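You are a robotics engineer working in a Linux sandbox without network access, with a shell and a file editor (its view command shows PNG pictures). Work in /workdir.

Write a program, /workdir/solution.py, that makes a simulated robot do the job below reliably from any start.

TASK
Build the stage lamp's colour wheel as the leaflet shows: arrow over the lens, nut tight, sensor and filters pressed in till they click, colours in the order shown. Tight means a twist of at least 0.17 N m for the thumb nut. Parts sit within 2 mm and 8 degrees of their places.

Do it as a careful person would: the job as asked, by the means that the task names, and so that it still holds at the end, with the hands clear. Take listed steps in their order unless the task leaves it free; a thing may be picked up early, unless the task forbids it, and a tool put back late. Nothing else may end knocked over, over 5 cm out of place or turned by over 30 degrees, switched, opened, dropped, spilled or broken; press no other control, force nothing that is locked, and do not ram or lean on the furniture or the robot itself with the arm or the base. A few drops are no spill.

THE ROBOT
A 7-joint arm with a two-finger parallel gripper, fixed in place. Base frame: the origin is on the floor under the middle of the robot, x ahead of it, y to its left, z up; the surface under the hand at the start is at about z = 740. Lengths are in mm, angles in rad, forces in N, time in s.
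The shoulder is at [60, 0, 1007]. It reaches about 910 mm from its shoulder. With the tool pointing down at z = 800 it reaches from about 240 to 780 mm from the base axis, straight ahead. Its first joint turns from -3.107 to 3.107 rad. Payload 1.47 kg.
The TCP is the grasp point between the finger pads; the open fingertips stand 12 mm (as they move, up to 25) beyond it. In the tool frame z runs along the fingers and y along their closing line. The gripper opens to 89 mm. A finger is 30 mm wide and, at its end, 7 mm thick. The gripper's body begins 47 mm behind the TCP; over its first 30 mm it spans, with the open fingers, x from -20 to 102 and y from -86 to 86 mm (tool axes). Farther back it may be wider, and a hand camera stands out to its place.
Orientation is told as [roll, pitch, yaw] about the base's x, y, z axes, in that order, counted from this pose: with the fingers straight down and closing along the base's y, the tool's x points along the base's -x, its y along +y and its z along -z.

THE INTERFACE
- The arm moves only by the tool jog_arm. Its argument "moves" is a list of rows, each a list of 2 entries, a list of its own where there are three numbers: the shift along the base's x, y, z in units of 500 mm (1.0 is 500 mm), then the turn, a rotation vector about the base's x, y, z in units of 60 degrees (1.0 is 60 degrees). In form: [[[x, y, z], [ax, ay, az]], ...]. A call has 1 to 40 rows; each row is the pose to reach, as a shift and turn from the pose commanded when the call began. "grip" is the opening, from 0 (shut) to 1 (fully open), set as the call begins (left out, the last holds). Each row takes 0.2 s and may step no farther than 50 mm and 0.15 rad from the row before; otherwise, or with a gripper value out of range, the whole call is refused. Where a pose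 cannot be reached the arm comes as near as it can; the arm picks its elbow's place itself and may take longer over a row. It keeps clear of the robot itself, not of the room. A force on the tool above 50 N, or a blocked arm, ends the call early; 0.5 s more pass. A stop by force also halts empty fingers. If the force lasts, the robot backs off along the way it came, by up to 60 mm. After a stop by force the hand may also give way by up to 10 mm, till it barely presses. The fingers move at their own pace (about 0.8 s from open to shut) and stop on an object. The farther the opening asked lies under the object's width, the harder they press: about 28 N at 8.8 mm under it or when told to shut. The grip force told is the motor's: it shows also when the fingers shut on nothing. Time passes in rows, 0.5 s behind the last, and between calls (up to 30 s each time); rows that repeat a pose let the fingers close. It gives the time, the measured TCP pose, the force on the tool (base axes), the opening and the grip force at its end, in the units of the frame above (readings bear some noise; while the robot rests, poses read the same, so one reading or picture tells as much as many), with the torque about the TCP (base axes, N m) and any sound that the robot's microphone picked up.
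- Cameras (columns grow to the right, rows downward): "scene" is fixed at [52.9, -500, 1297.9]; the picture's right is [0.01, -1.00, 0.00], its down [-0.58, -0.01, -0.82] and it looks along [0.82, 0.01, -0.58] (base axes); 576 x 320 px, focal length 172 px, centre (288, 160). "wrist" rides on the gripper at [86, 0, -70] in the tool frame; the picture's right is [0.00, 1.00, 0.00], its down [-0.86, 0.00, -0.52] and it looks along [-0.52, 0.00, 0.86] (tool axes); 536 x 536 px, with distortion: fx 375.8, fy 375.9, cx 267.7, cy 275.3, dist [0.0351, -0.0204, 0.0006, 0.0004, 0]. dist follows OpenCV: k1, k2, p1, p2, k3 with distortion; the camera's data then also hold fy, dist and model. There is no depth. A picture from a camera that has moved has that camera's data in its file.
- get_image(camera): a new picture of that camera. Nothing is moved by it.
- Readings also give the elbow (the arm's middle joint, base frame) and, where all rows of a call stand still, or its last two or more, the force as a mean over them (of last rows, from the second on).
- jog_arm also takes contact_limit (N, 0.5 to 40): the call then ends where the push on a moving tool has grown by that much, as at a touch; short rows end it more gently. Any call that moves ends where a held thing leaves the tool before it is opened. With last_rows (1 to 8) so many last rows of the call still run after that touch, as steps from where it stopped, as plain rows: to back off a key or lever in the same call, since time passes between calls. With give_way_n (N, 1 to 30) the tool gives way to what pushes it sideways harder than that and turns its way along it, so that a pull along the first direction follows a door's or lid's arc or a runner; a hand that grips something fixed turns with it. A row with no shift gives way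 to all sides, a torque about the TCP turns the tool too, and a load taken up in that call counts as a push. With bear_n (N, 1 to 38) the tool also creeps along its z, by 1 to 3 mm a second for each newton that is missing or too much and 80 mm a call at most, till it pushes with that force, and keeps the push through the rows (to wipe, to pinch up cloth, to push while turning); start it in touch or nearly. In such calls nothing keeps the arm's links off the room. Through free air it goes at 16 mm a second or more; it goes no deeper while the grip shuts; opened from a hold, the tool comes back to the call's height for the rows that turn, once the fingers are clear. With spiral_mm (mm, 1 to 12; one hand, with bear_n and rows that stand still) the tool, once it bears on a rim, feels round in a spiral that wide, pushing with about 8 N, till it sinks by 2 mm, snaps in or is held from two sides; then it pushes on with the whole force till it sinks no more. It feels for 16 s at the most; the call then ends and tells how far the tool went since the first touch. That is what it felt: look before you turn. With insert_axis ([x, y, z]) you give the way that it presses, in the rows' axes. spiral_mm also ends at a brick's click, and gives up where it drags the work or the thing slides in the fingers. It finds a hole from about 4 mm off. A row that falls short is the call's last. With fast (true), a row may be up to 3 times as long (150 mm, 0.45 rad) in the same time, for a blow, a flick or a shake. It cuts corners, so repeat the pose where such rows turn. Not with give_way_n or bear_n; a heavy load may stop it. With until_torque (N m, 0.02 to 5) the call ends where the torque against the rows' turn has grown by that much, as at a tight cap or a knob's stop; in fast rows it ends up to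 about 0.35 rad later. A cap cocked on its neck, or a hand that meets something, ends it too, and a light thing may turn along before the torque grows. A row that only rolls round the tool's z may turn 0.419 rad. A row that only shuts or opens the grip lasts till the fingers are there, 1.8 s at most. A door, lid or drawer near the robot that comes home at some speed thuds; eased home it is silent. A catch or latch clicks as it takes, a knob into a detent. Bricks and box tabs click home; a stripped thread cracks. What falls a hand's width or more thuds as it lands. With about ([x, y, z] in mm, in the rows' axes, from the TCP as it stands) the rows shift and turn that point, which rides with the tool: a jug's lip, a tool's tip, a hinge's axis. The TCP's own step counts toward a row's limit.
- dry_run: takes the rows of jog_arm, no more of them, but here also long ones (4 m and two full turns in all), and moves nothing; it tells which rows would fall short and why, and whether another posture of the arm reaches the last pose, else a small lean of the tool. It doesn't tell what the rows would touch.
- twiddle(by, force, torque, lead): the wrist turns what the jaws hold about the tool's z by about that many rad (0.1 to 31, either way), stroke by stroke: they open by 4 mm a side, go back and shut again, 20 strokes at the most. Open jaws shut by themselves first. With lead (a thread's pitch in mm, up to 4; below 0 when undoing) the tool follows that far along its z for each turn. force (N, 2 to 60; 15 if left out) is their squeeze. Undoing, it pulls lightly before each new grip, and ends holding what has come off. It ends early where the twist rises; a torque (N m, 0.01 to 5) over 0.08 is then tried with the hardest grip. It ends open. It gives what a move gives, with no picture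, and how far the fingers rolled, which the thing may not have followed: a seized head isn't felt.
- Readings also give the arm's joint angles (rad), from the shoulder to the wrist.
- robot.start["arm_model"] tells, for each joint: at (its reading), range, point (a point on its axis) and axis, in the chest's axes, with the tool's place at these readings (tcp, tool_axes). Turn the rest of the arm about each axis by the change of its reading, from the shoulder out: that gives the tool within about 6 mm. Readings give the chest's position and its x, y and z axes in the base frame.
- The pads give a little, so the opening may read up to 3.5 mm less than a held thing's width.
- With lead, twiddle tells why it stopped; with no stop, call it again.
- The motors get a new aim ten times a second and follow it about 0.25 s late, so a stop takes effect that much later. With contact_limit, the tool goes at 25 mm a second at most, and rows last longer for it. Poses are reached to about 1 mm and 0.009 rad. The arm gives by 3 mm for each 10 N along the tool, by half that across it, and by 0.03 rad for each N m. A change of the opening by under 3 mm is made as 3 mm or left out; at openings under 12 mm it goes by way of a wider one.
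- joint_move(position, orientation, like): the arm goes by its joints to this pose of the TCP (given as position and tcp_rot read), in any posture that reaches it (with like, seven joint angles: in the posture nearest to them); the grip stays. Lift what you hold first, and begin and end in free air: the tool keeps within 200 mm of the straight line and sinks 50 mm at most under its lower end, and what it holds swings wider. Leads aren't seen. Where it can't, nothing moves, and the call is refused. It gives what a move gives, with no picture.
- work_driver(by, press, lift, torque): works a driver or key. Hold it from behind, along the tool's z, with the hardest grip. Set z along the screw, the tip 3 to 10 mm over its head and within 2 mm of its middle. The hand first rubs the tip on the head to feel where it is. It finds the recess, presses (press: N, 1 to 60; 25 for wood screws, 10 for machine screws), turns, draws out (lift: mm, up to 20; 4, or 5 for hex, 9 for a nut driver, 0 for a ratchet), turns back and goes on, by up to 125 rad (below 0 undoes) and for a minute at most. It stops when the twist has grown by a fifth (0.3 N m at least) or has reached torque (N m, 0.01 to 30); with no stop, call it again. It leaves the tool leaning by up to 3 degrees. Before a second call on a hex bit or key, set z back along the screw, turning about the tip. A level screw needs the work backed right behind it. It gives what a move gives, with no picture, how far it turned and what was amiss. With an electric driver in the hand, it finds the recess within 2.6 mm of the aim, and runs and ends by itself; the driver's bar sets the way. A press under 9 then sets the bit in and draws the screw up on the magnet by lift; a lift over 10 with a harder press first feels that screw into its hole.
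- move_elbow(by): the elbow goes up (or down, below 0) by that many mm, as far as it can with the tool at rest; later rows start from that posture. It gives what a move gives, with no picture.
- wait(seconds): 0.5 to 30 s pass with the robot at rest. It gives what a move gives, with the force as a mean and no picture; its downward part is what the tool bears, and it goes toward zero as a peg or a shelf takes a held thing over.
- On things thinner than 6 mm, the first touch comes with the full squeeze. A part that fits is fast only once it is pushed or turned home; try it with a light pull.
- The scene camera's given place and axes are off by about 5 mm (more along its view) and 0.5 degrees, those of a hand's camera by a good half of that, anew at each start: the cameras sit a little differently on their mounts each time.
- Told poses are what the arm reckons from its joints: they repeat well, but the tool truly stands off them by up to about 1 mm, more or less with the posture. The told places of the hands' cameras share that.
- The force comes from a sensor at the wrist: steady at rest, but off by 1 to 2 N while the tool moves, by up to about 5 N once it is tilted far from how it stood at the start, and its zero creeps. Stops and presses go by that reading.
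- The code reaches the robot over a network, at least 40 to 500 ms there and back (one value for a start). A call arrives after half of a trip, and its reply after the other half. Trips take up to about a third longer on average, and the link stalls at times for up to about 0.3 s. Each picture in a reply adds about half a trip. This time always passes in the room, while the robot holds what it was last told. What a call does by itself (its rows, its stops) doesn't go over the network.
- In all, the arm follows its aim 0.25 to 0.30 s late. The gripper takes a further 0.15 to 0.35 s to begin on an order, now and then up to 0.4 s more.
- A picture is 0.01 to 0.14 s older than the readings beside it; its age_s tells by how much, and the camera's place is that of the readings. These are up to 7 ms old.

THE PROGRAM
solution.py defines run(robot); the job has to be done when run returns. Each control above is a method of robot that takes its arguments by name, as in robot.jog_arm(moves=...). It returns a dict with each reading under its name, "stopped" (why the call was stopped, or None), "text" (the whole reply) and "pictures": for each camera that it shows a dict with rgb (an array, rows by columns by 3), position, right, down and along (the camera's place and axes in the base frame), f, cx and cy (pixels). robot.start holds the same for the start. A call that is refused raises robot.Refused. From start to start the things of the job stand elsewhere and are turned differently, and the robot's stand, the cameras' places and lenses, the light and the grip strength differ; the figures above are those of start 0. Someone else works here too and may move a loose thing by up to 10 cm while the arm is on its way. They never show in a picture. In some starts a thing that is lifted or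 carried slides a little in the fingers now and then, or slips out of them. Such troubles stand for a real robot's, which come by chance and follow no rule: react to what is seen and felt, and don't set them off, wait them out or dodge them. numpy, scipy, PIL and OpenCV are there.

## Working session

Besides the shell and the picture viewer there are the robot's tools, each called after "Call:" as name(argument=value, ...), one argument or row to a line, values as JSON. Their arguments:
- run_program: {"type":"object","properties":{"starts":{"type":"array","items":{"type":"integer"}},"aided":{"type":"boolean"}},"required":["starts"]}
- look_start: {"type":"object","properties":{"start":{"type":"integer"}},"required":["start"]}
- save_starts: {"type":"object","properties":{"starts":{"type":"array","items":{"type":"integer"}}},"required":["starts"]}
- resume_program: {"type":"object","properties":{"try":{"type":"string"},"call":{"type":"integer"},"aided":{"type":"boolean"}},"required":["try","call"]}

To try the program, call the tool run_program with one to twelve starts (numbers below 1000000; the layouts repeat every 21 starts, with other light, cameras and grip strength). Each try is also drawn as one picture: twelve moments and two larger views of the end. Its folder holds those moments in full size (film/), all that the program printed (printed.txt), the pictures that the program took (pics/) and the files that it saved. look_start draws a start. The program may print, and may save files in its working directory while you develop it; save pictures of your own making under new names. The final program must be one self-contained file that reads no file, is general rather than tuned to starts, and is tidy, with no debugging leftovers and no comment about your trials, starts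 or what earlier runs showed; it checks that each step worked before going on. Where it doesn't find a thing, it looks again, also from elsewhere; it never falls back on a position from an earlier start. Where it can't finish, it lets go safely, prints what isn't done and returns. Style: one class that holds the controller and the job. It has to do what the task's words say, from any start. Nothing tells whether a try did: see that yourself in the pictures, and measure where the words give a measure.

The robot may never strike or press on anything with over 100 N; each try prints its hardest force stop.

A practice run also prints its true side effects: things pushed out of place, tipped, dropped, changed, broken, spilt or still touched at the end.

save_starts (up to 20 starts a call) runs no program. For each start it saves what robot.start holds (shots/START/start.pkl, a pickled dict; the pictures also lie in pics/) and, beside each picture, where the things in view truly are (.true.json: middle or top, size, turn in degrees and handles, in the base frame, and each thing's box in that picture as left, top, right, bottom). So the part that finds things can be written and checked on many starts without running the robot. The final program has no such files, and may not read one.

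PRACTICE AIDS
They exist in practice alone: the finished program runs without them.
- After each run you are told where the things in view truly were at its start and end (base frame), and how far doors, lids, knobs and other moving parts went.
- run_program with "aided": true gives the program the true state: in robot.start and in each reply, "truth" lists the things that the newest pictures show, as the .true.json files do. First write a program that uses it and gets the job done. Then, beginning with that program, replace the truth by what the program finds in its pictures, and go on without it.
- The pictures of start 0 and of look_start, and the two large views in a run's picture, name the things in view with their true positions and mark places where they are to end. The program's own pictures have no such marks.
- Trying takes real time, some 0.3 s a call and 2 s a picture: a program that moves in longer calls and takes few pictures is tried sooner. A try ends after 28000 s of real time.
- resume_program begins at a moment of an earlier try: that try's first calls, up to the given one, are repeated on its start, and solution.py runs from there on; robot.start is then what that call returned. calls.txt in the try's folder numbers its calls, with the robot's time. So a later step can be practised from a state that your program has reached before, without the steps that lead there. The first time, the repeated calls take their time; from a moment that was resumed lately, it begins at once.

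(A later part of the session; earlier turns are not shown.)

```bash
cd /workdir && sed -n 1,520p solution.py
```

```text
"""Builds the stage lamp's colour wheel in the leaflet's order.

Lens barrel, sensor, disc, collar, thumb nut, then the eight filters. All parts are found with
the wrist camera. A pose is (x, y, z of the underside, yaw); for a part that rests aslant, its tilts
about x and y follow. The plate's own frame has its origin under the motor shaft, x towards the
sensor socket and y towards the lens ring; the disc's frame has its y along the arrow; a lying
part's frame has its x towards the part's top end. Units are mm, rad and N.
"""
from contextlib import suppress
from itertools import product
from types import SimpleNamespace

import cv2
import numpy as np
from scipy import fft
from scipy.spatial.transform import Rotation

PI = np.pi
UP = np.array([0.0, 0.0, 1.0])

# The leaflet: the colours clockwise from the arrow, seen from above, and the order of the steps.
WHEEL = ["red", "orange", "yellow", "green", "teal", "blue", "purple", "pink"]
STEPS = ["barrel", "sensor", "disc", "collar", "nut",
         "green", "yellow", "orange", "red", "pink", "purple", "blue", "teal"]
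HUES = dict(red=0, orange=24, yellow=49, green=131, teal=185, blue=224, purple=263, pink=328)
TIGHT, TIGHT_ENOUGH = 0.25, 0.2
ATTEMPTS = 9

# The kit's measures. Round parts, and their narrower feet, have a radius, a bore radius and a height.
PLATE_TOP, RING_TOP, SOCKET_TOP, MOTOR_TOP, FLANGE_TOP, SHAFT_TOP = 9.0, 17.7, 20.4, 46.4, 55.2, 92.0
LENS_Y, SOCKET_X = 52.0, 92.0
DISC_RADIUS, DISC_TOP, HUB_TOP, HOLE_CIRCLE, HOLE_RADIUS = 71.0, 4.0, 18.0, 52.0, 13.2
SENSOR_LENGTH = 54.0
ROUND = dict(barrel=(17.0, 12.85, 30.0), collar=(14.0, 5.5, 9.0), nut=(11.9, 3.2, 15.0),
             filter=(14.5, 10.9, 14.0))
FEET = dict(barrel=(15.7, 12.85, 1.3), collar=(13.6, 5.5, 0.4), nut=(7.0, 3.2, 4.5), filter=(11.8, 10.0, 4.0))
LEAFLET_HALF, LEAFLET_HEIGHT, LEAFLET_LEAN = 210.0, 270.0, 0.5

# The hand, and the wrist camera in the tool's frame.
TOOL_DOWN = np.diag([-1.0, 1.0, -1.0])
OPEN = 88.8
CAMERA_PLACE = np.array([86.2, 0.0, -69.4])
CAMERA_AXES = np.array([[0.0, -0.8559, -0.5172], [1.0, 0.0, 0.0], [0.0, -0.5172, 0.8559]])
LEANS, TIPPING_LEAN = (0.0, -0.3, 0.3, 0.5, 0.7, 0.85, 1.0), 0.96

# Stations to look from: azimuth and radius about the shoulder, height over the table, lean.
SURVEY = [(azimuth, 520, 335, 0.6) for azimuth in (-0.55, -0.07, 0.41, 0.89)]
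WIDE_SURVEY = ([(azimuth, 620, 300, 0.8) for azimuth in (-0.75, -0.3, 0.17, 0.65, 1.1)]
               + [(azimuth, 380, 300, 0.25) for azimuth in (1.1, 0.5, -0.1, -0.7)])
MAP_CENTRE, MAP_SIZE, MAP_STEP = (550.0, 100.0), 360, 4.0


class Mishap(Exception):
    """A step did not go as planned."""


class Outdated(Exception):
    """A part rests otherwise than was thought when its grip was chosen."""


# ---------------------------------------------------------------- geometry

def turn(vector):
    return cv2.Rodrigues(np.asarray(vector, float))[0]


def turn_of(matrix):
    return Rotation.from_matrix(matrix).as_rotvec()


def wrap(angle):
    return (angle + PI) % (2 * PI) - PI


def heading(angle):
    return np.array([np.cos(angle), np.sin(angle), 0.0])


def apart(a, b):
    """The level distance between two places."""
    return np.hypot(a[0] - b[0], a[1] - b[1])


def is_level(pose):
    return len(pose) == 4


def frame_of(pose):
    """A pose's origin and axes."""
    axes = turn(UP * pose[3])
    return pose[:3], axes if is_level(pose) else turn([*pose[4:], 0]) @ axes


def carry(points, pose):
    """Points of a part's own frame in the base frame."""
    origin, axes = frame_of(pose)
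    return np.asarray(points, float) @ axes.T + origin


# ---------------------------------------------------------------- the parts' shapes
# An outline has one row per edge point: place, outward normal, and +1 / -1 where the outside
# is known to be lighter / darker than the inside (0: either).

def circle(radius, z, x=0.0, y=0.0, sign=0, step=2.0):
    a = np.linspace(0, 2 * PI, max(12, int(2 * PI * radius / step)), endpoint=False)
    c, s, one = np.cos(a), np.sin(a), np.ones(len(a))
    return np.c_[x + radius * c, y + radius * s, z * one, c, s, 0 * one, sign * one]


def polygon(corners, z, sign=0, step=2.0, inset=2.0):
    rows = []
    for a, b in zip(np.array(corners, float), np.roll(corners, -1, axis=0)):
        length = np.linalg.norm(b - a)
        along = (b - a) / length
        for d in np.linspace(inset, length - inset, max(2, int(length / step))):
            rows.append([*(a + d * along), z, along[1], -along[0], 0, sign])
    return np.array(rows)


def box(x0, x1, y0, y1, z, **options):
    return polygon([(x1, y0), (x1, y1), (x0, y1), (x0, y0)], z, **options)


def cylinder(radius, bottom, top):
    return np.vstack([circle(radius, z, step=4)[:, :3] for z in (bottom, top)])


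def block(half_x, half_y, *levels):
    return np.vstack([box(-half_x, half_x, -half_y, half_y, z, step=8, inset=0)[:, :3] for z in levels])


HOLES = {name: HOLE_CIRCLE * heading(PI / 2 - (k + 1) * 2 * PI / 9) for k, name in enumerate(WHEEL)}
MOTOR_BODY = block(22, 22, PLATE_TOP, MOTOR_TOP)
PLATE_MARKS = np.vstack([circle(21.5, RING_TOP, 0, LENS_Y, -1), circle(17.4, RING_TOP, 0, LENS_Y, 1),
                         box(SOCKET_X - 10.5, SOCKET_X + 10.5, -13.5, 13.5, SOCKET_TOP, sign=-1),
                         box(-20.8, 20.8, -20.8, 20.8, MOTOR_TOP, sign=-1, inset=3)])
DISC_FACE = np.vstack([circle(DISC_RADIUS - 0.2, DISC_TOP, step=3), circle(8.85, DISC_TOP, 0, HOLE_CIRCLE, step=3),
                       polygon([(0, 39), (-6.9, 27), (6.9, 27)], DISC_TOP + 0.8, sign=1, step=1)])
ALL_ROUND, ACROSS, ENDWISE = np.radians(np.arange(0, 360, 10)), (0, PI), (-PI / 2, PI / 2)
ON_END = np.array([[0.0, 0, 1], [0, -1, 0], [1, 0, 0]])


def make_shape(kind, lie, hull, holds, outline=None, sides=None, posts=None, tipping=None, floor=1.5):
    """A kind of part in one of the ways in which it can rest.

    hull: points that enclose it. holds: (fingertips' place, width, tool yaws) for each way to grip it.
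    outline: its upper edges, or None if it is known by its silhouette. sides: its lower edges.
    posts: (x, y, radius, top) of cylinders that the hand keeps clear of. floor: the fingertips' least height.
    tipping: the grip's x and width by which it is tipped up, and the origin, axes and lie that it then has.
    """
    top = hull[:, 2].max()
    return SimpleNamespace(kind=kind, lie=lie, hull=hull, holds=holds, outline=outline, sides=sides, top=top,
                           posts=posts or [(0, 0, np.hypot(hull[:, 0], hull[:, 1]).max(), top)],
                           tipping=tipping, floor=floor, round=kind in ROUND and lie != "lying")


def round_shapes(kind, grip_height):
    """Upright, lying and upside down; the collar is the same either way up."""
    (radius, bore, height), (foot, foot_bore, foot_height) = ROUND[kind], FEET[kind]
    hull = np.vstack([cylinder(foot, 0, foot_height), cylinder(radius, foot_height, height)])
    underside = np.array([-height / 2, 0, radius])
    yield make_shape(kind, "upright", hull, [((0, 0, grip_height), 2 * radius, ALL_ROUND)],
                     np.vstack([circle(radius - 0.45, height, step=1.5), circle(bore, height, step=1)]),
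                     circle(radius - 0.3, foot_height, step=1))
    yield make_shape(kind, "lying", hull @ ON_END.T + underside,
                     [((0, 0, radius - 9), 2 * radius, ACROSS), ((0, 0, radius - 9), height, ENDWISE)],
                     tipping=(min(18.7 - height / 2, 8.5), 2 * radius, underside, ON_END, "upright"))
    if kind != "collar":
        yield make_shape(kind, "inverted", hull * [1, 1, -1] + UP * height, [((0, 0, 3), 2 * radius, ALL_ROUND)],
                         np.vstack([circle(foot, height, step=1.5), circle(foot_bore, height, step=1),
                                    circle(radius - 0.1, height - foot_height, step=2)]),
                         tipping=(2, 2 * radius, np.array([-radius, 0, height / 2]), turn([0, PI / 2, 0]), "lying"))


def sensor_shapes():
    """Its green end is the thinner one, and lies 2 degrees low."""
    half, slope = SENSOR_LENGTH / 2, turn([0, np.radians(2), 0])
    posts = [(x, 0, 13, 20) for x in (-18, 0, 18)]
    return [
        make_shape("sensor", "upright", np.vstack([block(7, 10, 0, 20), block(6, 9, SENSOR_LENGTH)]),
                   [((0, 0, 32), 18.0, ACROSS), ((0, 0, 32), 12.0, ENDWISE)],
                   box(-5.7, 5.7, -8.7, 8.7, SENSOR_LENGTH - 0.2, step=0.7),
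                   np.vstack([box(-5.9, 5.9, -8.9, 8.9, 20.3, step=0.7), box(-6.8, 6.8, -9.8, 9.8, 0.3, step=1)])),
        make_shape("sensor", "lying", block(half, 10, 0, 14),
                   [((11, 0, 2), 18.0, ACROSS), ((0, 0, 2), SENSOR_LENGTH, ENDWISE)],
                   np.vstack([box(-26.7, -7, -9.8, 9.8, 14.0), box(-6.8, 26.7, -8.8, 8.8, 12.6)]), posts=posts,
                   tipping=(10, 18.0, np.array([-half, 0, 7.8]), slope @ ON_END, "upright")),
        make_shape("sensor", "on edge", block(half, 7, 0, 20),
                   [((11, 0, 4), 12.0, ACROSS), ((0, 0, 4), SENSOR_LENGTH, ENDWISE)],
                   np.vstack([box(-26.7, -7, -6.8, 6.8, 20.0), box(-6.8, 26.7, -5.8, 5.8, 18.6)]), posts=posts,
                   tipping=(10, 12.0, np.array([-half, 0, 10.8]), slope @ ON_END @ turn(UP * PI / 2), "upright"))]


SHAPES = {(shape.kind, shape.lie): shape for shape in [
    *round_shapes("barrel", 19.0), *round_shapes("collar", 2.0), *round_shapes("nut", 6.0),
    *round_shapes("filter", 6.0), *sensor_shapes(),
    make_shape("disc", "upright",
               np.vstack([circle(radius, z, step=10)[:, :3]
                          for radius, z in ((DISC_RADIUS, 0), (50, 0), (30, 0), (16, HUB_TOP))]),
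               [((0, 0, DISC_TOP + 2.5), 32.0, ALL_ROUND)],
               np.vstack([DISC_FACE, circle(4.4, HUB_TOP, sign=1, step=1),
                          circle(2.75, HUB_TOP, 0, -10.5, sign=1, step=1),
                          *[circle(HOLE_RADIUS, DISC_TOP, x, y, sign=1, step=3) for x, y, _ in HOLES.values()]]),
               posts=[(0, 0, DISC_RADIUS, DISC_TOP), (0, 0, 16, HUB_TOP)], floor=DISC_TOP + 1.5),
    make_shape("plate", "upright", MOTOR_BODY, [],
               np.vstack([PLATE_MARKS, box(-85, 112, -60, 80, PLATE_TOP, sign=1, step=5)]),
               posts=[(0, 0, 6, SHAFT_TOP), (0, 0, 29, FLANGE_TOP), (0, LENS_Y, 22, RING_TOP),
                      (SOCKET_X, 0, 17, SOCKET_TOP)])]}
PLATE, DISC, FILTER = (SHAPES[kind, "upright"] for kind in ("plate", "disc", "filter"))
LAID_OUT = [DISC, SHAPES["sensor", "lying"], *(SHAPES[kind, "upright"] for kind in ROUND)]


def kind_of(name):
    return "filter" if name in WHEEL else name


def lookalikes(shape):
    """The shape, and those that can be mistaken for it from afar."""
    lies = next(pair for pair in (("upright", "inverted"), ("lying", "on edge")) if shape.lie in pair)
    return [SHAPES[shape.kind, lie] for lie in lies if (shape.kind, lie) in SHAPES]


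def propped(shape, pose):
    """Poses in which a part rests aslant, in one way or another, at about the place of a level pose."""
    for tilt in [np.zeros(3)] + [size * heading(pose[3] + k * PI / 4) for size in (0.3, 0.65) for k in range(8)]:
        aslant = np.r_[pose, tilt[:2]]
        body = carry(shape.hull, aslant)
        aslant[:3] += pose[:3] - [*body[:, :2].mean(0), body[:, 2].min()]
        yield aslant


def plate_distance(points, plate):
    """How far points lie outside the plate's slab; below zero within it."""
    local = (np.asarray(points)[..., :3] - plate[:3]) @ turn(UP * plate[3])
    return np.max([np.abs(local[..., 0] - 13.5) - 98.5, np.abs(local[..., 1] - 10) - 70,
                   local[..., 2] - PLATE_TOP], axis=0)


def leaflet_distance(points, leaflet, table):
    """How far points lie outside the leaflet, which leans back from its lower edge; below zero behind it."""
    if leaflet is None:
        return np.full(len(points), 100.0)
    middle, normal, half = leaflet
    offset, height = points[:, :2] - middle, points[:, 2] - table
    return np.max([height * np.sin(LEAFLET_LEAN) - offset @ normal * np.cos(LEAFLET_LEAN),
                   np.abs(offset @ [-normal[1], normal[0]]) - half, height - LEAFLET_HEIGHT], axis=0)


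# ---------------------------------------------------------------- the hand and its grips

def tool(yaw, lean=0.0):
    """Tool axes with the camera towards yaw + pi; a lean swings the fingertips to that side."""
    return turn(UP * yaw) @ turn([0, lean, 0]) @ TOOL_DOWN


def tip_length(gap):
    """How far the fingertips stand beyond the TCP at this opening."""
    return np.sqrt(49.0 ** 2 - (gap / 2 - 11) ** 2) - 23.9


def grip_setting(gap):
    return float(np.clip((gap + 0.4) / OPEN, 0, 1))


def hand_points(gap):
    """Points on the fingers, the gripper's body, the camera and the wrist, in the tool frame."""
    tip, half = tip_length(gap), gap / 2
    fingers = [(half, tip), (half + 7.5, tip), (half + 11, tip - 12), (half + 12, tip - 27),
               (half + 14, tip - 42), (half + 30, tip - 55), (half + 42, tip - 62)]
    points = [(x, side * y, z) for x in (-15, -7.5, 0, 7.5, 15) for side in (-1, 1) for y, z in fingers]
    points += [(x, y, z) for w, z in ((20, -44), (30, -90)) for x in np.linspace(-w, w, 5) for y in range(-63, 64, 9)]
    points += [(x, y, z) for x, z in ((72, -47), (88, -54), (103, -63), (115, -90), (55, -90))
               for y in (-24, -12, 0, 12, 24)]
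    points += [(50 * np.cos(a), 50 * np.sin(a), z) for a in np.arange(12) * PI / 6 for z in range(-290, -120, 40)]
    return np.array(points, float)


def make_grip(point, width, yaw, lean=0.0, drawback=0.0, plumb=False):
    """A grip in a part's frame: where the fingertips go, what they span, and how the tool stands.

    A plumb grip is given in the frame that the part would have without its tilt.
    """
    return SimpleNamespace(point=np.array(point, float), width=width, yaw=yaw, lean=lean, plumb=plumb,
                           drawback=drawback + 8 * bool(lean) + 5 * abs(lean) + 5 * (width == SENSOR_LENGTH))


def grips_on(shape):
    return [make_grip(point, width, yaw) for point, width, yaws in shape.holds for yaw in yaws]


def makeshift_grips(shape, pose):
    """Grips for tight places too: leaning, off the pads' middle, higher up, or plumb on a part that rests aslant."""
    grips, tilt = [], turn(UP * -pose[3]) @ frame_of(pose)[1]
    for grip, lean, aside, higher in product(grips_on(shape), LEANS, (0, -8, 8), (0, 4)):
        x, y, z = grip.point + aside * heading(grip.yaw)
        z = max(z - 2.5 * bool(lean), shape.floor) + higher
        grips.append(make_grip((x, y, z), grip.width, grip.yaw, lean, 0.3 * abs(aside) + 1.3 * higher))
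    for grip, aside, higher in product([] if shape is DISC else grips_on(shape), (0, -8, 8), range(0, 15, 2)):
        line = tilt @ heading(grip.yaw + PI / 2)
        yaw = np.arctan2(line[1], line[0]) - PI / 2
        x, y, z = tilt @ [*grip.point[:2], shape.top / 2] + aside * heading(yaw) + UP * (higher - 8)
        drawback = 4 + 0.3 * abs(aside) + higher + 25 * abs(line[2])
        if z < (shape.hull @ tilt[2]).max() - 5:
            grips.append(make_grip((x, y, z), grip.width, yaw, drawback=drawback, plumb=True))
    return grips


def grip_pose(pose, grip):
    """The tool's place and axes for a grip on a part at this pose."""
    pose = pose[:4] if grip.plumb else pose
    axes = frame_of(pose)[1] @ tool(grip.yaw, grip.lean)
    side, behind = -1 if grip.lean < 0 else 1, min(15.0, 2.5 / max(np.tan(abs(grip.lean)), 0.01))
    corner = carry(grip.point + heading(grip.yaw) * side * behind, pose)
    return corner - axes @ [-15 * side, 0, tip_length(grip.width)], axes


def hover(place, axes):
    """From where the camera sees what the fingers are to take at a place."""
    return place + UP * 25 - axes[:, 2] * 45


# ---------------------------------------------------------------- pictures

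def make_view(picture, mount, gap):
    """A wrist picture with its camera's place, corrected by the mount's error."""
    u, _, v = np.linalg.svd(np.array([picture[k] for k in ("right", "down", "along")], float).T)
    view = SimpleNamespace(
        rgb=picture["rgb"], told_place=np.array(picture["position"], float), told_axes=u @ v,
        focal=np.array([picture["f"], picture.get("fy", picture["f"])]), gap=gap,
        middle=np.array([picture["cx"], picture["cy"]]),
        lens=np.array(picture.get("dist", np.zeros(5)), float))
    view.smooth = cv2.GaussianBlur(view.rgb.astype(np.float32), (0, 0), 0.7)
    set_mount(view, mount)
    mask_fingers(view)
    view.table = table_colour(view)
    return view


def set_mount(view, mount):
    """The mount's error is a shift (mm) and a turn (mrad) in the camera's axes."""
    view.place = view.told_place + view.told_axes @ mount[:3]
    view.axes = view.told_axes @ turn(mount[3:] / 1000)


def tool_frame(view):
    """The tool's place and axes when the picture was taken."""
    axes = view.told_axes @ CAMERA_AXES.T
    return view.told_place - axes @ CAMERA_PLACE, axes


def project(view, points):
    c = (np.asarray(points, float) - view.place) @ view.axes
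    depth = np.maximum(c[..., 2], 1e-3)
    x, y, k = c[..., 0] / depth, c[..., 1] / depth, view.lens
    r = np.minimum(x * x + y * y, 2.0)
    gain = 1 + r * (k[0] + r * (k[1] + r * k[4]))
    return view.middle + view.focal * np.stack(
        [x * gain + 2 * k[2] * x * y + k[3] * (r + 2 * x * x),
         y * gain + 2 * k[3] * x * y + k[2] * (r + 2 * y * y)], axis=-1)


def silhouette(view, points):
    mask = np.zeros(view.rgb.shape[:2], np.uint8)
    pixels = np.clip(project(view, points), -4000, 4000).astype(np.int32)
    return cv2.fillConvexPoly(mask, cv2.convexHull(pixels), 1)


def mask_fingers(view, margin=1.0):
    """Notes which pixels show the scene rather than the fingers."""
    place, axes = tool_frame(view)
    view.clear = np.ones(view.rgb.shape[:2], np.uint8)
    section = [(-margin, margin), (7.5 + margin, margin), (11 + margin, -12), (14 + margin, -42),
               (45, -52), (-margin, -65)]
    for side in (-1, 1):
        corners = [[x, side * (view.gap / 2 + y), tip_length(view.gap) + z]
                   for x in (-15 - margin, 15 + margin) for y, z in section]
        view.clear &= 1 - silhouette(view, np.array(corners) @ axes.T + place)
    view.clear[:3], view.clear[-3:], view.clear[:, :3], view.clear[:, -3:] = 0, 0, 0, 0


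def sample(view, points, image=None):
    """What the picture shows at these points of the room."""
    pixels = project(view, points).astype(np.float32)
    flat = pixels.reshape(-1, pixels.shape[-2], 2)
    image = view.smooth if image is None else image
    values = cv2.remap(image, flat[..., 0], flat[..., 1], cv2.INTER_LINEAR)
    return values.reshape(pixels.shape[:-1] + image.shape[2:])


def grid(centre, z, size, step):
    """A level square of size by size points; rows run along y and columns along x."""
    ticks = (np.arange(size) - size // 2) * step
    x, y = np.meshgrid(centre[0] + ticks, centre[1] + ticks)
    return np.dstack([x, y, np.full_like(x, z)])


def edge_field(view, points):
    """Edge directions on a grid, as complex numbers of doubled angle and length up to one."""
    image = np.sqrt(sample(view, points) + 10)
    gx, gy = (cv2.Sobel(image, cv2.CV_32F, *order) / 8 for order in ((1, 0), (0, 1)))
    field = ((gx + 1j * gy) ** 2).mean(axis=2)
    clear = cv2.erode(sample(view, points, view.clear), np.ones((3, 3), np.uint8))
    return field / (np.abs(field) + 0.12 ** 2) * clear


def edges_of(view, shape, origin, axes):
    """The outline that a shape shows in a view: its upper and its near lower edges, or its silhouette."""
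    camera = (view.place - origin) @ axes
    if shape.sides is not None:
        near = shape.sides[:, 3:5] @ camera[:2] > 0.55 * np.linalg.norm(camera[:2])
        return np.vstack([shape.outline, shape.sides[near]])
    if shape.outline is not None:
        return shape.outline
    level = shape.top / 2
    flat = camera[:2] + (shape.hull[:, :2] - camera[:2]) * (camera[2] - level) / (camera[2] - shape.hull[:, 2:])
    corners = cv2.convexHull(flat.astype(np.float32))[:, 0] @ [1, 1j]
    corners = np.r_[corners, corners[0]]
    run = np.r_[0, np.cumsum(np.abs(np.diff(corners)))]
    points = np.interp(np.linspace(0, run[-1], 80, endpoint=False), run, corners)
    normals = np.exp(1j * np.angle(np.roll(points, -1) - np.roll(points, 1))) * -1j
    return np.c_[points.real, points.imag, np.full(80, level), normals.real, normals.imag, np.zeros((80, 2))]


def match_outline(view, outline_at, base, centre, span, step, yaws=(0.0,), count=1):
    """The best poses in a square for an outline, given for each yaw, at height base; each with a score up to one."""
    size, spectra = fft.next_fast_len(int(span / step)), {}
    best, best_yaw = np.full((size, size), -1.0), np.zeros((size, size))
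    for yaw in yaws:
        outline, spin, total = outline_at(yaw), np.exp(1j * yaw), 0
        cells = (outline[:, 0] + 1j * outline[:, 1]) * spin / step
        rows, columns = np.rint(cells.imag).astype(int), np.rint(cells.real).astype(int)
        normals = ((outline[:, 3] + 1j * outline[:, 4]) * spin) ** 2
        levels = np.round(outline[:, 2] / 6)
        for level in set(levels):
            own, stamp = levels == level, np.zeros((size, size), np.complex64)
            if level not in spectra:
                spectra[level] = fft.fft2(edge_field(view, grid(centre, base + outline[own, 2].mean(), size, step)))
            np.add.at(stamp, (rows[own], columns[own]), normals[own])
            total = total + spectra[level] * np.conj(fft.fft2(stamp))
        score = fft.ifft2(total).real / len(outline)
        best_yaw[score > best] = yaw
        best = np.maximum(best, score)
    found = []
    for _ in range(count):
        row, column = np.unravel_index(best.argmax(), best.shape)
        x, y = np.asarray(centre[:2]) + (np.array([column, row]) - size // 2) * step
        found.append((best[row, column], np.array([x, y, base, best_yaw[row, column]])))
        cv2.circle(best, (int(column), int(row)), int(12 / step), -1.0, -1)
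    return found


def find_edges(view, points, normals, tangents, signs, reach):
    """For each edge point: the nearest strong edge in the picture, its normal, and if it was seen."""
    pixels = project(view, points)
    along = project(view, points + 0.1 * tangents) - pixels
    across = along[:, ::-1] * [1, -1] / (np.linalg.norm(along, axis=1, keepdims=True) + 1e-9)
    across *= np.sign(((project(view, points + 0.1 * normals) - pixels) * across).sum(1))[:, None]
    offsets = np.arange(-reach - 1, reach + 1.01, 0.5)
    line = (pixels[:, None] + offsets[:, None] * across[:, None]).astype(np.float32)
    profile = cv2.remap(view.smooth, line[..., 0], line[..., 1], cv2.INTER_CUBIC)
    clear = cv2.remap(view.clear, line[..., 0], line[..., 1], cv2.INTER_NEAREST)
    slope, offsets = profile[:, 2:] - profile[:, :-2], offsets[1:-1]
    strength = np.where(signs[:, None] == 0, np.sqrt((slope ** 2).mean(2)), slope.mean(2) * signs[:, None])
    inner = strength[:, 1:-1]
    peaks = (inner >= strength[:, 2:]) & (inner > strength[:, :-2]) & (clear[:, 2:-2] > 0)
    merit = np.where(peaks, inner * np.exp(-0.5 * (offsets[1:-1] / reach) ** 2), 0)
    row, k = np.arange(len(points)), merit.argmax(1) + 1
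    a, b, c = strength[row, k - 1], strength[row, k], strength[row, k + 1]
    shift = offsets[k] + 0.25 * (a - c) / np.minimum(a - 2 * b + c, -1e-6)
    visible = clear[:, clear.shape[1] // 2] > 0
    return pixels + shift[:, None] * across, across, visible & (merit.max(1) > 2.5), visible


def solve(misfit, start, prior, spread, scale):
    """Robust least squares; the unknowns are drawn to a prior with the given spreads."""
    values = np.array(start, float)
    for _ in range(3):
        errors = misfit(values)
        weights = 1 / np.sqrt(1 + (errors / scale) ** 2)
        slopes = np.array([(misfit(values + d) - errors) * 1e4 for d in np.eye(len(values)) * 1e-4]).T
        values -= np.linalg.lstsq(np.vstack([slopes * weights[:, None], np.diag(1 / spread)]),
                                  np.r_[errors * weights, (values - prior) / spread], rcond=None)[0]
    return values


def pick_edges(view, outline, origin, axes, reach, solids=()):
    """The edges that a view shows near an outline, and how many it should show.

    Solids are point sets in the part's frame that hide what lies behind and below them.
    """
    points, normals = outline[:, :3] @ axes.T + origin, outline[:, 3:6] @ axes.T
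    tangents = np.cross(UP, outline[:, 3:6]) @ axes.T
    edges, across, seen, visible = find_edges(view, points, normals, tangents, outline[:, 6], reach)
    for solid in solids:
        behind = sample(view, points, silhouette(view, solid[:, :3] @ axes.T + origin)) > 0
        visible &= ~(behind & (outline[:, 2] < solid[:, 2].max() - 1))
    seen &= visible
    return SimpleNamespace(view=view, points=outline[seen, :3], edges=edges[seen], across=across[seen],
                           due=max(visible.sum(), 0.35 * len(outline)))


def edge_misfit(picks, origin, axes):
    return np.concatenate([((project(p.view, p.points @ axes.T + origin) - p.edges) * p.across).sum(1) for p in picks])


def agreement(picks, origin, axes):
    """The share of an outline that lies on edges; of three views, the two best count."""
    return np.mean(sorted((np.abs(edge_misfit([p], origin, axes)) < 1.2).sum() / p.due for p in picks)[-2:])


def fit_outline(sights, frame, start, spread, reaches=(6, 4, 2.5, 2), solids=()):
    """Fits the unknowns of frame(unknowns) -> (origin, axes) so that each (view, outline) lies on the edges.

    Gives the unknowns and the share that agrees.
    """
    values = prior = np.array(start, float)
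    for reach in reaches:
        picks = [pick_edges(view, outline, *frame(values), reach, solids) for view, outline in sights]
        if sum(len(pick.points) for pick in picks) < 12:
            return values, 0.0
```

```bash
cd /workdir && sed -n 521,1030p solution.py
```

```text
        values = solve(lambda v: edge_misfit(picks, *frame(v)), values, prior, np.array(spread), reach / 4)
    return values, agreement(picks, *frame(values))


def fit_pose(views, shape, pose, reaches=(6, 4, 2.5, 2)):
    """The pose near this one at which a shape fits, and the share that agrees. Only several views tell a tilt."""
    sights = [(view, shape.outline if shape.round else edges_of(view, shape, *frame_of(pose))) for view in views]
    free = 1e-4 if is_level(pose) or len(views) == 1 else 1.0
    spread = [5, 5, 8 * free, 1e-3 if shape.round else 0.2, 0.2 * free, 0.2 * free]
    return fit_outline(sights, frame_of, pose, spread[:len(pose)], reaches)


# ---------------------------------------------------------------- telling the parts apart

def table_colour(view):
    """The commonest near-grey of middle brightness."""
    pixels = view.smooth[::4, ::4][view.clear[::4, ::4] > 0]
    grey = pixels[(np.ptp(pixels, axis=1) < 0.3 * pixels.max(1)) & (pixels.min(1) > 35) & (pixels.min(1) < 185)]
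    return np.median(grey if len(grey) else pixels, axis=0)


def tint(view, colours):
    """Hue (degrees), saturation and brightness of colours, relative to the table's."""
    hsv = cv2.cvtColor(np.asarray(colours / view.table, np.float32).reshape(-1, 1, 3), cv2.COLOR_RGB2HSV)
    return np.moveaxis(hsv.reshape(np.shape(colours)), -1, 0)


def tint_at(view, points):
    """The middle tint of those points that are in view."""
    colours = sample(view, points)[sample(view, points, view.clear) > 0]
    return tint(view, np.median(colours, axis=0) if len(colours) else view.table)


def body_tint(view, shape, pose):
    """The hue within a shape's silhouette, the share of it that is coloured, and its brighter side's brightness."""
    inside = cv2.erode(silhouette(view, carry(shape.hull, pose)), np.ones((3, 3))) & view.clear
    colours = view.smooth[inside > 0]
    if len(colours) < 20:
        return 0.0, 0.0, 1.0
    hue, saturation, brightness = tint(view, colours)
    coloured, peak = saturation > 0.2, colours.max(1)
    # Burnt-out and very dark pixels have a false hue.
    true = coloured & (peak > 50) & (peak < 240)
    spokes = np.exp(1j * np.radians(hue[true if true.sum() > 5 else slice(None)]))
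    middle = np.angle(spokes.mean()) + np.median(np.angle(spokes / spokes.mean()))
    return np.degrees(middle) % 360, coloured.mean(), np.percentile(brightness, 75)


def identify(view, shape, pose):
    """The part's name if the colours at this pose suit its shape, else None."""
    if shape.kind == "sensor":
        spots = [(0, 0)] * 2 if shape.lie == "upright" else [(-17, 0), (6, 0)]
        plug, board = (tint_at(view, carry(grid(spot, shape.top - 1, 5, 2.0), pose)) for spot in spots)
        suits = 115 < board[0] < 170 and board[1] > 0.15 and (shape.lie == "upright" or plug[2] < 0.8 * board[2])
        return "sensor" if suits else None
    if shape.kind not in ROUND:
        return shape.kind
    hue, coloured, brightness = body_tint(view, shape, pose)
    if shape.round:
        radius, bore, height = ROUND[shape.kind]
        rim = tint_at(view, carry(circle((radius + bore) / 2, height, step=1)[:, :3], pose))
        within = np.vstack([circle(share * bore, height, step=10)[:, :3] for share in (0.4, 0.75)])
        hole = np.percentile(tint(view, sample(view, carry(within, pose)))[2], 25)
        suits = dict(filter=rim[1] > 0.14 and rim[2] > 0.9, barrel=rim[1] < 0.2 and rim[2] > 1.1,
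                     collar=rim[1] < 0.45 and rim[2] < 1.45 and hole < 0.4 * rim[2],
                     nut=20 < hue < 60 and rim[1] > 0.18 and hole < 0.5 * rim[2])
    else:
        suits = dict(filter=coloured > 0.7, barrel=coloured < 0.3 and brightness > 1.2,
                     collar=brightness < 1.1 and 170 < hue < 270, nut=20 < hue < 60 and coloured > 0.6)
    if not suits[shape.kind]:
        return None
    return min(HUES, key=lambda n: abs((hue - HUES[n] + 180) % 360 - 180)) if shape.kind == "filter" else shape.kind


def detect(view, shape, base, centre, span, slack=0.0):
    """Parts of one shape that rest at height base within a square: (score, name, pose) each."""
    settings = dict(plate=(2.5, 3, 0.42, 1), disc=(2.0, 4, 0.42, 1), sensor=(1.5, 6, 0.55, 8))
    step, degrees, least, count = settings.get(shape.kind, (1.0, 360, 0.66, 14) if shape.round else (1.5, 6, 0.55, 2))
    yaws = np.radians(np.arange(0, 360, degrees))
    found = []
    if shape.outline is None or (shape.kind, shape.lie) == ("sensor", "upright"):
        # What shows of these changes across the picture, so it is searched tile by tile.
        tiles = grid(centre, base, int(span // 80) | 1, 80).reshape(-1, 3)
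        for tile in tiles[sample(view, tiles, cv2.dilate(view.clear, np.ones((41, 41)))) > 0]:
            found += match_outline(view, lambda yaw: edges_of(view, shape, tile, turn(UP * yaw)),
                                   base, tile, 140, step, yaws, 2)
    else:
        found = match_outline(view, lambda yaw: shape.outline, base, centre, span, step, yaws, count)
    hits = []
    for score, pose in found:
        for turned in [pose] + [pose + [0, 0, 0, PI]] * (shape.kind == "sensor" and shape.lie != "upright"):
            name = score > least - slack and identify(view, shape, turned)
            if name:
                hits.append((score, name, turned))
    return hits


def distinct(findings, count):
    """The best of some (score, pose, shape) findings, without repeats."""
    kept = []
    for score, pose, shape in sorted(findings, key=lambda finding: -finding[0]):
        if not any(shape is other and np.linalg.norm(pose[:3] - at[:3]) < 4
                   and (shape.round or abs(wrap(pose[3] - at[3])) < 0.3) for _, at, other in kept):
            kept.append((score, pose, shape))
    return kept[:count]


def find_arrow(view, pose):
    """The disc's pose with that yaw, of the nine that fit its holes, at which the arrow's place is dark."""
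    poses = [pose + [0, 0, 0, k * 2 * PI / 9] for k in range(9)]
    spots = [carry(grid((0, 31.5), DISC_TOP, 3, 1.5), turned) for turned in poses]
    light = np.array([sample(view, s).mean() if sample(view, s, view.clear).all() else np.nan for s in spots])
    if np.isnan(light).all() or np.nanmin(light) > 0.65 * np.nanmedian(light):
        return pose
    return poses[np.nanargmin(light)]


def map_table(views, z):
    """Where the table is bare, and the leaflet's lower edge as (middle, normal, half length)."""
    points = grid(MAP_CENTRE, z, MAP_SIZE, MAP_STEP)
    bare, border = np.zeros((2, MAP_SIZE, MAP_SIZE), bool)
    for view in views:
        _, saturation, brightness = tint(view, sample(view, points))
        plain = (saturation < 0.17) & (sample(view, points, view.clear) > 0)
        white = cv2.morphologyEx((plain & (brightness > 1.45)).astype(np.uint8), cv2.MORPH_CLOSE, np.ones((2, 2)))
        white = cv2.morphologyEx(white, cv2.MORPH_OPEN, np.ones((5, 5))) > 0
        grey = (plain & (brightness > 0.5) & (brightness < 1.55) & ~white).astype(np.uint8)
        grey = cv2.morphologyEx(grey, cv2.MORPH_OPEN, np.ones((3, 3))) > 0
        bare |= grey
        border |= white & ~np.roll(white, 1, axis=1) & np.roll(grey, 5, axis=1) & np.roll(grey, 9, axis=1)
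    spots, best = points[border][:, :2], (0, None, None)
    for angle in np.radians(np.arange(-50, 50, 1.0)):
        counts, bins = np.histogram(spots @ heading(angle)[:2], np.arange(300, 1300, 3.0))
        counts = np.convolve(counts, [1, 1, 1], "same")
        best = max(best, (counts.max(), angle, bins[counts.argmax()] + 1.5), key=lambda b: b[0])
    count, angle, depth = best
    if count < 36:
        return bare, None
    normal, side = heading(angle)[:2], heading(angle + PI / 2)[:2]
    along = spots[np.abs(spots @ normal - depth) < 6] @ side
    middles = np.arange(along.min() - LEAFLET_HALF, along.max() + LEAFLET_HALF, 2.0)
    votes = (np.abs(along - middles[:, None]) < LEAFLET_HALF + 3).sum(1)
    middles = middles[votes >= votes.max() - 2]
    return bare, (normal * (depth - 4) + side * middles.mean(), normal, LEAFLET_HALF + np.ptp(middles) / 2)


# ---------------------------------------------------------------- the controller and the job

class ColourWheelBuilder:
    """Drives the arm, keeps track of the parts and builds the wheel."""

    def __init__(self, robot):
        self.robot = robot
        self.model = robot.start["arm_model"]
        self.chest = np.array(robot.start["chest position"], float)
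        self.shoulder = self.chest + self.model["point"][0]
        self.mount = np.zeros(6)
        self.table = 740.0
        self.bare = self.leaflet = None
        self.poses, self.shapes = {}, {}
        self.fitted, self.failed_grips = [], []
        self.held, self.clicked = None, False
        self.note(robot.start)
        self.aim = (self.place, self.axes)

    # ------------------------------------------------------------ the arm's model

    def azimuth(self, place):
        return np.arctan2(place[1] - self.shoulder[1], place[0] - self.shoulder[0])

    def split(self, place, axes):
        """The tool's yaw, unwound as the last joint's range needs it, and its swing from upright."""
        swing = np.cross(-UP, axes[:, 2])
        size = np.linalg.norm(swing)
        swing *= np.arctan2(size, -axes[2, 2]) / max(size, 1e-12)
        level = turn(-swing) @ axes @ TOOL_DOWN
        azimuth = self.azimuth(place)
        return azimuth + (np.arctan2(level[1, 0], level[0, 0]) - azimuth) % (2 * PI), swing

    def twist(self, place, axes):
        """How far the last joint has to stand from the middle of its range."""
        return abs(self.split(place, axes)[0] - self.azimuth(place) - PI)

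    def forward(self, joints):
        """The tool's place and axes at these joint angles, with each joint's point and axis."""
        model, axes, origin, points, lines = self.model, np.eye(3), self.chest, [], []
        for point, line, change in zip(np.array(model["point"]), np.array(model["axis"]), joints - model["at"]):
            points.append(origin + axes @ point)
            lines.append(axes @ line)
            axes = axes @ turn(line * change)
            origin = points[-1] - axes @ point
        return origin + axes @ model["tcp"], axes @ np.array(model["tool_axes"]).T, np.array(points), np.array(lines)

    def posture(self, place, axes):
        """Elbow-up joint angles for a pose, or None unless they are well inside the arm's ranges."""
        yaw, swing = self.split(place, axes)
        azimuth, free = self.azimuth(place), [0, 1, 3, 4, 5, 6]
        outward = swing @ heading(azimuth - PI / 2)
        joints = np.array([azimuth, 0.5, 0, 1.7, 0, 0.9 - 1.3 * outward, PI + azimuth - yaw])
        for _ in range(40):
            at, at_axes, points, lines = self.forward(joints)
            error = np.r_[(place - at) / 300, cv2.Rodrigues(axes @ at_axes.T)[0].ravel()]
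            if np.abs(error).max() < 2e-3:
                inside = 0.66 < joints[3] < 3.08 and abs(joints[4]) < 1.3 and abs(joints[6]) < 2.62
                return joints if inside and abs(joints[1]) < 1.9 and joints[5] > -1.5 else None
            slopes = np.vstack([np.cross(lines, at - points).T / 300, lines.T])[:, free]
            change = np.linalg.solve(slopes.T @ slopes + 1e-3 * np.eye(6), slopes.T @ error)
            joints[free] += change * min(1.0, 0.4 / np.abs(change).max())
        return None

    def reaches(self, place, axes):
        """Whether the arm can take a pose, and look at it first."""
        return all(self.posture(at, axes) is not None for at in (place, hover(place, axes)))

    def distances(self, points, without=None):
        """How far each of these points is from the known things on the table."""
        gaps = [leaflet_distance(points, self.leaflet, self.table) - 5]
        if "plate" in self.poses:
            gaps.append(plate_distance(points, self.poses["plate"]))
        for name, pose in self.poses.items():
            if name != without and not (self.held and name == self.held.name):
                for x, y, radius, top in self.shapes[name].posts:
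                    offsets = points - carry([x, y, top], pose)
                    gaps.append(np.maximum(np.hypot(offsets[:, 0], offsets[:, 1]) - radius, offsets[:, 2]))
        return np.min(gaps, axis=0)

    def clearance(self, points, without=None):
        return self.distances(points, without).min()

    def hand_clearance(self, place, axes, gap, without=None):
        return self.clearance(hand_points(gap) @ axes.T + place, without)

    # ------------------------------------------------------------ moving

    def note(self, reply):
        """Takes in the readings of a reply, and notices if the held part is gone."""
        self.reply, self.stopped = reply, reply.get("stopped") or ""
        self.place = np.array(reply["position"], float)
        self.axes = Rotation.from_euler("xyz", reply["tcp_rot"]).as_matrix() @ TOOL_DOWN
        self.force = np.array(reply["contact_force"], float)
        self.gap = reply["finger_gap"]
        self.clicked = self.clicked or "snap" in str(reply.get("heard"))
        if self.held and (self.gap < self.held.gap - 4 or "left the tool" in self.stopped):
            name, back = self.held.name, self.aim[0] - self.place
            self.held, self.aim = None, (self.place, self.axes)
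            self.poses[name] = np.r_[(self.place + back * 80 / max(np.linalg.norm(back), 80))[:2], self.table, 0.0]
            raise Mishap(f"the {name} slipped out of the fingers")

    def between(self, end, step):
        """Poses on the straight way from the aim to an end, the end included."""
        start = self.aim
        (yaw, swing), (end_yaw, end_swing) = self.split(*start), self.split(*end)
        angle = abs(end_yaw - yaw) + np.linalg.norm(end_swing - swing)
        count = int(np.ceil(max(np.linalg.norm(end[0] - start[0]) / step, angle / 0.135, 1)))
        return [(start[0] + (end[0] - start[0]) * t,
                 turn(swing + (end_swing - swing) * t) @ tool(yaw + (end_yaw - yaw) * t))
                for t in np.arange(1, count + 1) / count]

    def follow(self, poses, **options):
        """Goes through poses, one row each; tells whether it got to the last."""
        for first in range(0, len(poses), 20):
            part, (origin, origin_axes) = poses[first:first + 20], self.aim
            rows = [[((p - origin) / 500).tolist(), (turn_of(a @ origin_axes.T) * 3 / PI).tolist()] for p, a in part]
            self.note(self.robot.jog_arm(moves=rows, **options))
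            place, axes = part[-1]
            if self.stopped:
                self.note({**self.robot.wait(seconds=0.5), "stopped": self.stopped})
                way = place - origin
                place = origin + way * np.clip((self.place - origin) @ way / max(way @ way, 1e-9), 0, 1)
            off, twist = self.place - place, turn_of(self.axes @ axes.T)
            self.aim = (place + off * (np.abs(off) > 1.0), self.axes if np.abs(twist).max() > 0.012 else axes)
            if self.stopped or np.abs(off).max() > 12 or np.abs(twist).max() > 0.08:
                return False
        return True

    def move(self, place, axes=None, step=45.0, **options):
        """Goes straight to a pose; tells whether it got there."""
        return self.follow(self.between((place, self.aim[1] if axes is None else axes), step), **options)

    def move_to_height(self, z, **options):
        return self.move(np.r_[self.aim[0][:2], z], **options)

    def rise(self, height, **options):
        return self.move(self.aim[0] + UP * height, **options)

    def settle(self, place):
        """Corrects the aim until what the tool carries is where it would be with the TCP at this place."""
        for _ in range(2):
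            tip = self.held.origin if self.held else np.array([0, 0, tip_length(self.gap)])
            off = place + self.aim[1] @ tip - self.place - self.axes @ tip
            if np.abs(off[:2]).max() < 0.65:
                break
            self.move(self.aim[0] + off * (np.abs(off) > 0.6))
            self.aim = (place, self.aim[1])

    def set_gap(self, gap):
        self.note(self.robot.jog_arm(moves=[[[0, 0, 0], [0, 0, 0]]], grip=grip_setting(gap)))

    def nudge(self, shift, count, **options):
        """Shifts the aim in even rows, for moves in contact, where the tool stands off its aim."""
        rows = [[(np.array(shift) * k / count / 500).tolist(), [0, 0, 0]] for k in range(1, count + 1)]
        self.note(self.robot.jog_arm(moves=rows, **options))
        self.aim = (self.place, self.axes)

    def unwind(self):
        """Turns the last joint back to the middle of its range."""
        (place, axes), angle = self.aim, self.reply["joint angles"][6]
        self.follow([(place, axes @ turn(UP * a)) for a in np.linspace(0, -angle, int(abs(angle) / 0.135) + 2)[1:]])

    def swing_to(self, place, axes):
        """Goes to a pose high over the table by the joints, into the elbow-up posture; tells whether it could."""
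        joints, angles = self.posture(place, axes), Rotation.from_matrix(axes @ TOOL_DOWN).as_euler("xyz")
        if joints is None:
            return False
        try:
            self.note(self.robot.joint_move(position=place.tolist(), orientation=angles.tolist(), like=joints.tolist()))
        except self.robot.Refused:
            return False
        self.aim = (self.place, self.axes)
        return True

    def travel(self, place, axes, gap=None):
        """Goes to a pose over the things on the table. A held part is carried low, where a fall does no harm."""
        body = hand_points(max(self.gap, gap or 0))
        if self.held:
            body = np.vstack([body, self.held.hull @ self.held.axes.T + self.held.origin])
        way, heights = [self.aim, *self.between((place, axes), 27 if self.held else 36)], []
        for k, (at, at_axes) in enumerate(way):
            points = body @ at_axes.T + np.r_[at[:2], 0]
            z = self.table + (18 if self.held else 40) - points[:, 2].min()
            z = max(z, min(way[0][0][2], place[2]) if self.held and 0 < k < len(way) - 1 else at[2])
            while self.clearance(points + UP * z) < 13 and z < self.table + 330:
                z += 6
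            heights.append(z)
        rows_apart = np.abs(np.arange(len(way)) - np.arange(len(way))[:, None])
        heights = (np.array(heights) - 30 * np.maximum(rows_apart - 1, 0)).max(1)
        arrived = heights[0] < self.aim[0][2] + 1 or self.move_to_height(heights[0])
        options = {} if gap is None else dict(grip=grip_setting(gap))
        arrived = arrived and self.follow([(np.r_[p[:2], z], a) for (p, a), z in zip(way[1:], heights[1:])], **options)
        if not (arrived and (heights[-1] < place[2] + 1 or self.move(place, axes))):
            raise Mishap("the hand did not get where it was sent")

    # ------------------------------------------------------------ finding things

    def look(self):
        return make_view(self.robot.get_image(camera="wrist")["pictures"]["wrist"], self.mount, self.gap)

    def station_pose(self, azimuth, radius, height, lean):
        return np.r_[self.shoulder[:2], self.table + height] + radius * heading(azimuth), tool(azimuth + PI, lean)

    def survey(self, stations):
        """Views from these stations, beginning at the nearer end."""
        views = []
        for station in stations[::-1] if self.azimuth(self.place) > 0.2 else stations:
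            place, axes = self.station_pose(*station)
            if views or min(self.place[2], place[2]) < self.table + 290 or not self.swing_to(place, axes):
                self.travel(place, axes, gap=OPEN)
            views.append(self.look())
        return views

    def station_over(self, spot, height=215, aside=0):
        """From where the camera looks down on a spot, or beside it. Near the robot it has to look inwards."""
        reach = apart(spot, self.shoulder)
        radius = np.interp(reach, (260, 415, 755), (300, 380, 720))
        return self.azimuth(spot) + aside / radius, radius, height, np.interp(reach, (260, 415), (0.05, 0.6))

    def sightings(self, views, shapes, base, slack=0.0):
        """All that these views show of these shapes at a height: (score, name, pose, shape), the best first."""
        found = []
        for view in views:
            distance = (base - view.place[2]) / view.axes[2, 2]
            centre = view.place + view.axes[:, 2] * distance
            for shape in shapes:
                found += [(score, name, find_arrow(view, pose) if shape is DISC else pose, shape)
                          for score, name, pose in detect(view, shape, base, centre, 1.75 * distance, slack)
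                          if leaflet_distance(pose[None], self.leaflet, self.table)[0] > 0]
        return sorted(found, key=lambda f: -f[0])

    def take_in(self, views, shapes=LAID_OUT):
        """Notes the parts that these views show on the table; a place can hold one part only."""
        taken = {name: self.poses[name] for name in self.poses if name == "plate" and PLATE not in shapes}
        for score, name, pose, shape in self.sightings(views, shapes, self.table):
            vacant = all(apart(pose, other) > {"plate": 55, "disc": 60}.get(n, 22) for n, other in taken.items())
            convincing = score > 0.75 or apart(pose, self.poses.get(name, pose)) < 15
            if name not in taken and name not in self.fitted and vacant and convincing:
                taken[name] = self.poses[name] = pose
                self.shapes[name] = shape

    def calibrate(self, higher):
        """Finds how the camera sits on its mount from views of the plate taken from all round."""
        centre = carry([20, 10, 0], self.poses["plate"])
        views, poses = [], []
        for yaw, ahead, aside, height in ((2.2, 15, 35, 150), (0.75, 30, -40, 200), (-0.75, 0, -35, 135),
                                          (-2.2, 25, 40, 185)):
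            axes = tool(self.azimuth(centre) + PI + yaw)
            self.travel(centre + UP * (height + higher) - axes @ [ahead, aside, 0], axes, gap=OPEN)
            views.append(self.look())
            hits = detect(views[-1], PLATE, self.table, centre, 480)
            if not hits:
                return False
            poses.append(fit_outline([(views[-1], PLATE_MARKS)], frame_of, hits[0][2], [20, 20, 8, 0.3],
                                     (8, 6, 4, 3), [MOTOR_BODY])[0])

        def misfit(values):
            for view in views:
                set_mount(view, values[4:])
            return edge_misfit(picks, *frame_of(values[:4]))

        values = prior = np.r_[np.mean(poses, axis=0)[:2], self.table, poses[0][3], np.zeros(6)]
        spread = np.array([20, 20, 0.01, 0.3, 1, 1, 2, 1.5, 1.5, 1.5])
        for reach, scale in ((3, 3.0), (5, 1.0), (3, 0.5), (2.5, 0.5)):
            picks = [pick_edges(view, PLATE_MARKS, *frame_of(pose), reach, [MOTOR_BODY])
                     for view, pose in zip(views, poses)]
            values = solve(misfit, values, prior, spread, scale)
            poses = [values[:4]] * len(views)
            for view in views:
                set_mount(view, values[4:])
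        shares = [agreement([pick], *frame_of(values[:4])) for pick in picks]
        if min(shares) < 0.55:
            return False
        self.poses["plate"], self.mount = values[:4], values[4:]
        return True

    def free_spots(self, radius, near):
        """Places within easy reach with bare table all round, the nearest to a place first."""
        points = grid(MAP_CENTRE, self.table, MAP_SIZE, MAP_STEP)
        room = cv2.distanceTransform(self.bare.astype(np.uint8), cv2.DIST_L2, 5) * MAP_STEP
        spots = [p for p in points[::5, ::5][room[::5, ::5] > radius]
                 if 400 < apart(p, self.shoulder) < 620 and -0.8 < self.azimuth(p) < 1.1]
        footprint = np.vstack([circle(r, 0, step=8)[:, :3] for r in np.linspace(0, radius, 5)])
        for spot in sorted(spots, key=lambda p: apart(p, near)):
            if self.clearance(footprint + spot) > 0:
                yield spot

    def feel_table(self):
        """Touches bare places, well apart, until two agree on the table's height and none is lower."""
        spots, heights = [], []
        for spot in self.free_spots(45, self.poses["plate"]):
            if len(spots) == 5 or any(apart(spot, other) < 130 for other in spots):
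                continue
            spots.append(spot)
            self.travel(spot + UP * 65, tool(self.azimuth(spot) + PI), gap=30)
            if not self.move(spot + UP * 10, step=2, contact_limit=2):
                heights.append(self.place[2] - tip_length(self.gap))
            self.rise(25)
            lowest = [height for height in heights if height < min(heights) + 2]
            if len(lowest) > 1:
                self.table = lowest[0]
                for pose in self.poses.values():
                    pose[2] = self.table
                return
        raise Mishap("the table's height is not felt")

    def prepare(self, attempt):
        """Surveys the table, feels its height and checks the camera against the plate."""
        views = []
        for stations in (SURVEY, WIDE_SURVEY):
            views += self.survey(stations)
            self.bare, self.leaflet = map_table(views, self.table)
            self.poses = {}
            self.take_in(views, [PLATE, *LAID_OUT])
            if len(self.poses) > len(STEPS) and not attempt:
                break
        if "plate" not in self.poses:
            raise Mishap("the motor plate is not in sight")
        self.feel_table()
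        if not self.calibrate(12 * attempt):
            raise Mishap("the views of the motor plate do not agree")
        for view in views:
            set_mount(view, self.mount)
            mask_fingers(view)
        self.bare, self.leaflet = map_table(views, self.table)
        self.poses = {"plate": self.poses["plate"]}
        self.take_in(views)

    def credible(self, name, shape, pose):
        """Whether a part at this pose would be above the table, stand out of other things and not be deep in one."""
        body = carry(shape.hull, pose)
        return (body[:, 2].min() > self.table - 2.5 and self.distances(body, without=name).max() > 2
                and self.clearance(pose[None, :3], without=name) > -13)

    def traces_of(self, name, views, slack=0.0):
        """Where views may show a part, tumbled or not, on the table, the plate, the wheel or its seat."""
        self.take_in(views)
        self.poses.pop(name, None)
        shapes, found = [shape for shape in SHAPES.values() if shape.kind == kind_of(name)], []
        seat = round(self.seat(name)[2] - self.table, 1)
        for height in {0, PLATE_TOP, FLANGE_TOP, seat, (FLANGE_TOP + DISC_TOP) * ("disc" in self.fitted)}:
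            for score, seen, pose, shape in self.sightings(views, shapes, self.table + height, slack):
                borne = not height or plate_distance(pose[:3] * [1, 1, 0], self.poses["plate"]) < 25
                if seen == name and borne and self.credible(name, shape, pose):
                    found.append((score, pose, shape))
        return distinct(found, 30)

    def try_poses(self, name, views, guesses, reaches):
        """Fits (pose, shape) guesses to several views at once, and gives the best that the colours bear out."""
        fits = []
        for guess, shape in guesses:
            pose, share = fit_pose(views, shape, fit_pose(views, shape, guess, reaches)[0], (3, 2))
            if self.credible(name, shape, pose) and any(identify(view, shape, pose) == name for view in views):
                fits.append((share - (0 if is_level(pose) else 0.06 + 0.05 * np.hypot(*pose[4:])), pose, shape))
        return distinct(fits, 10)

    def examine(self, name, spot):
        """Looks at a spot from three sides; gives the (share, pose, shape) with which a part fits there best."""
        views = self.survey([self.station_over(spot, 140, aside) for aside in (-75, 0, 75)])
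        guesses = [(pose, other) for _, pose, shape in self.traces_of(name, views, 0.12) for other in lookalikes(shape)]
        fits = self.try_poses(name, views, guesses, (8, 5))
        if fits and fits[0][0] < 0.88:
            guesses = [(aslant, shape) for _, pose, shape in fits for aslant in propped(shape, pose)]
```

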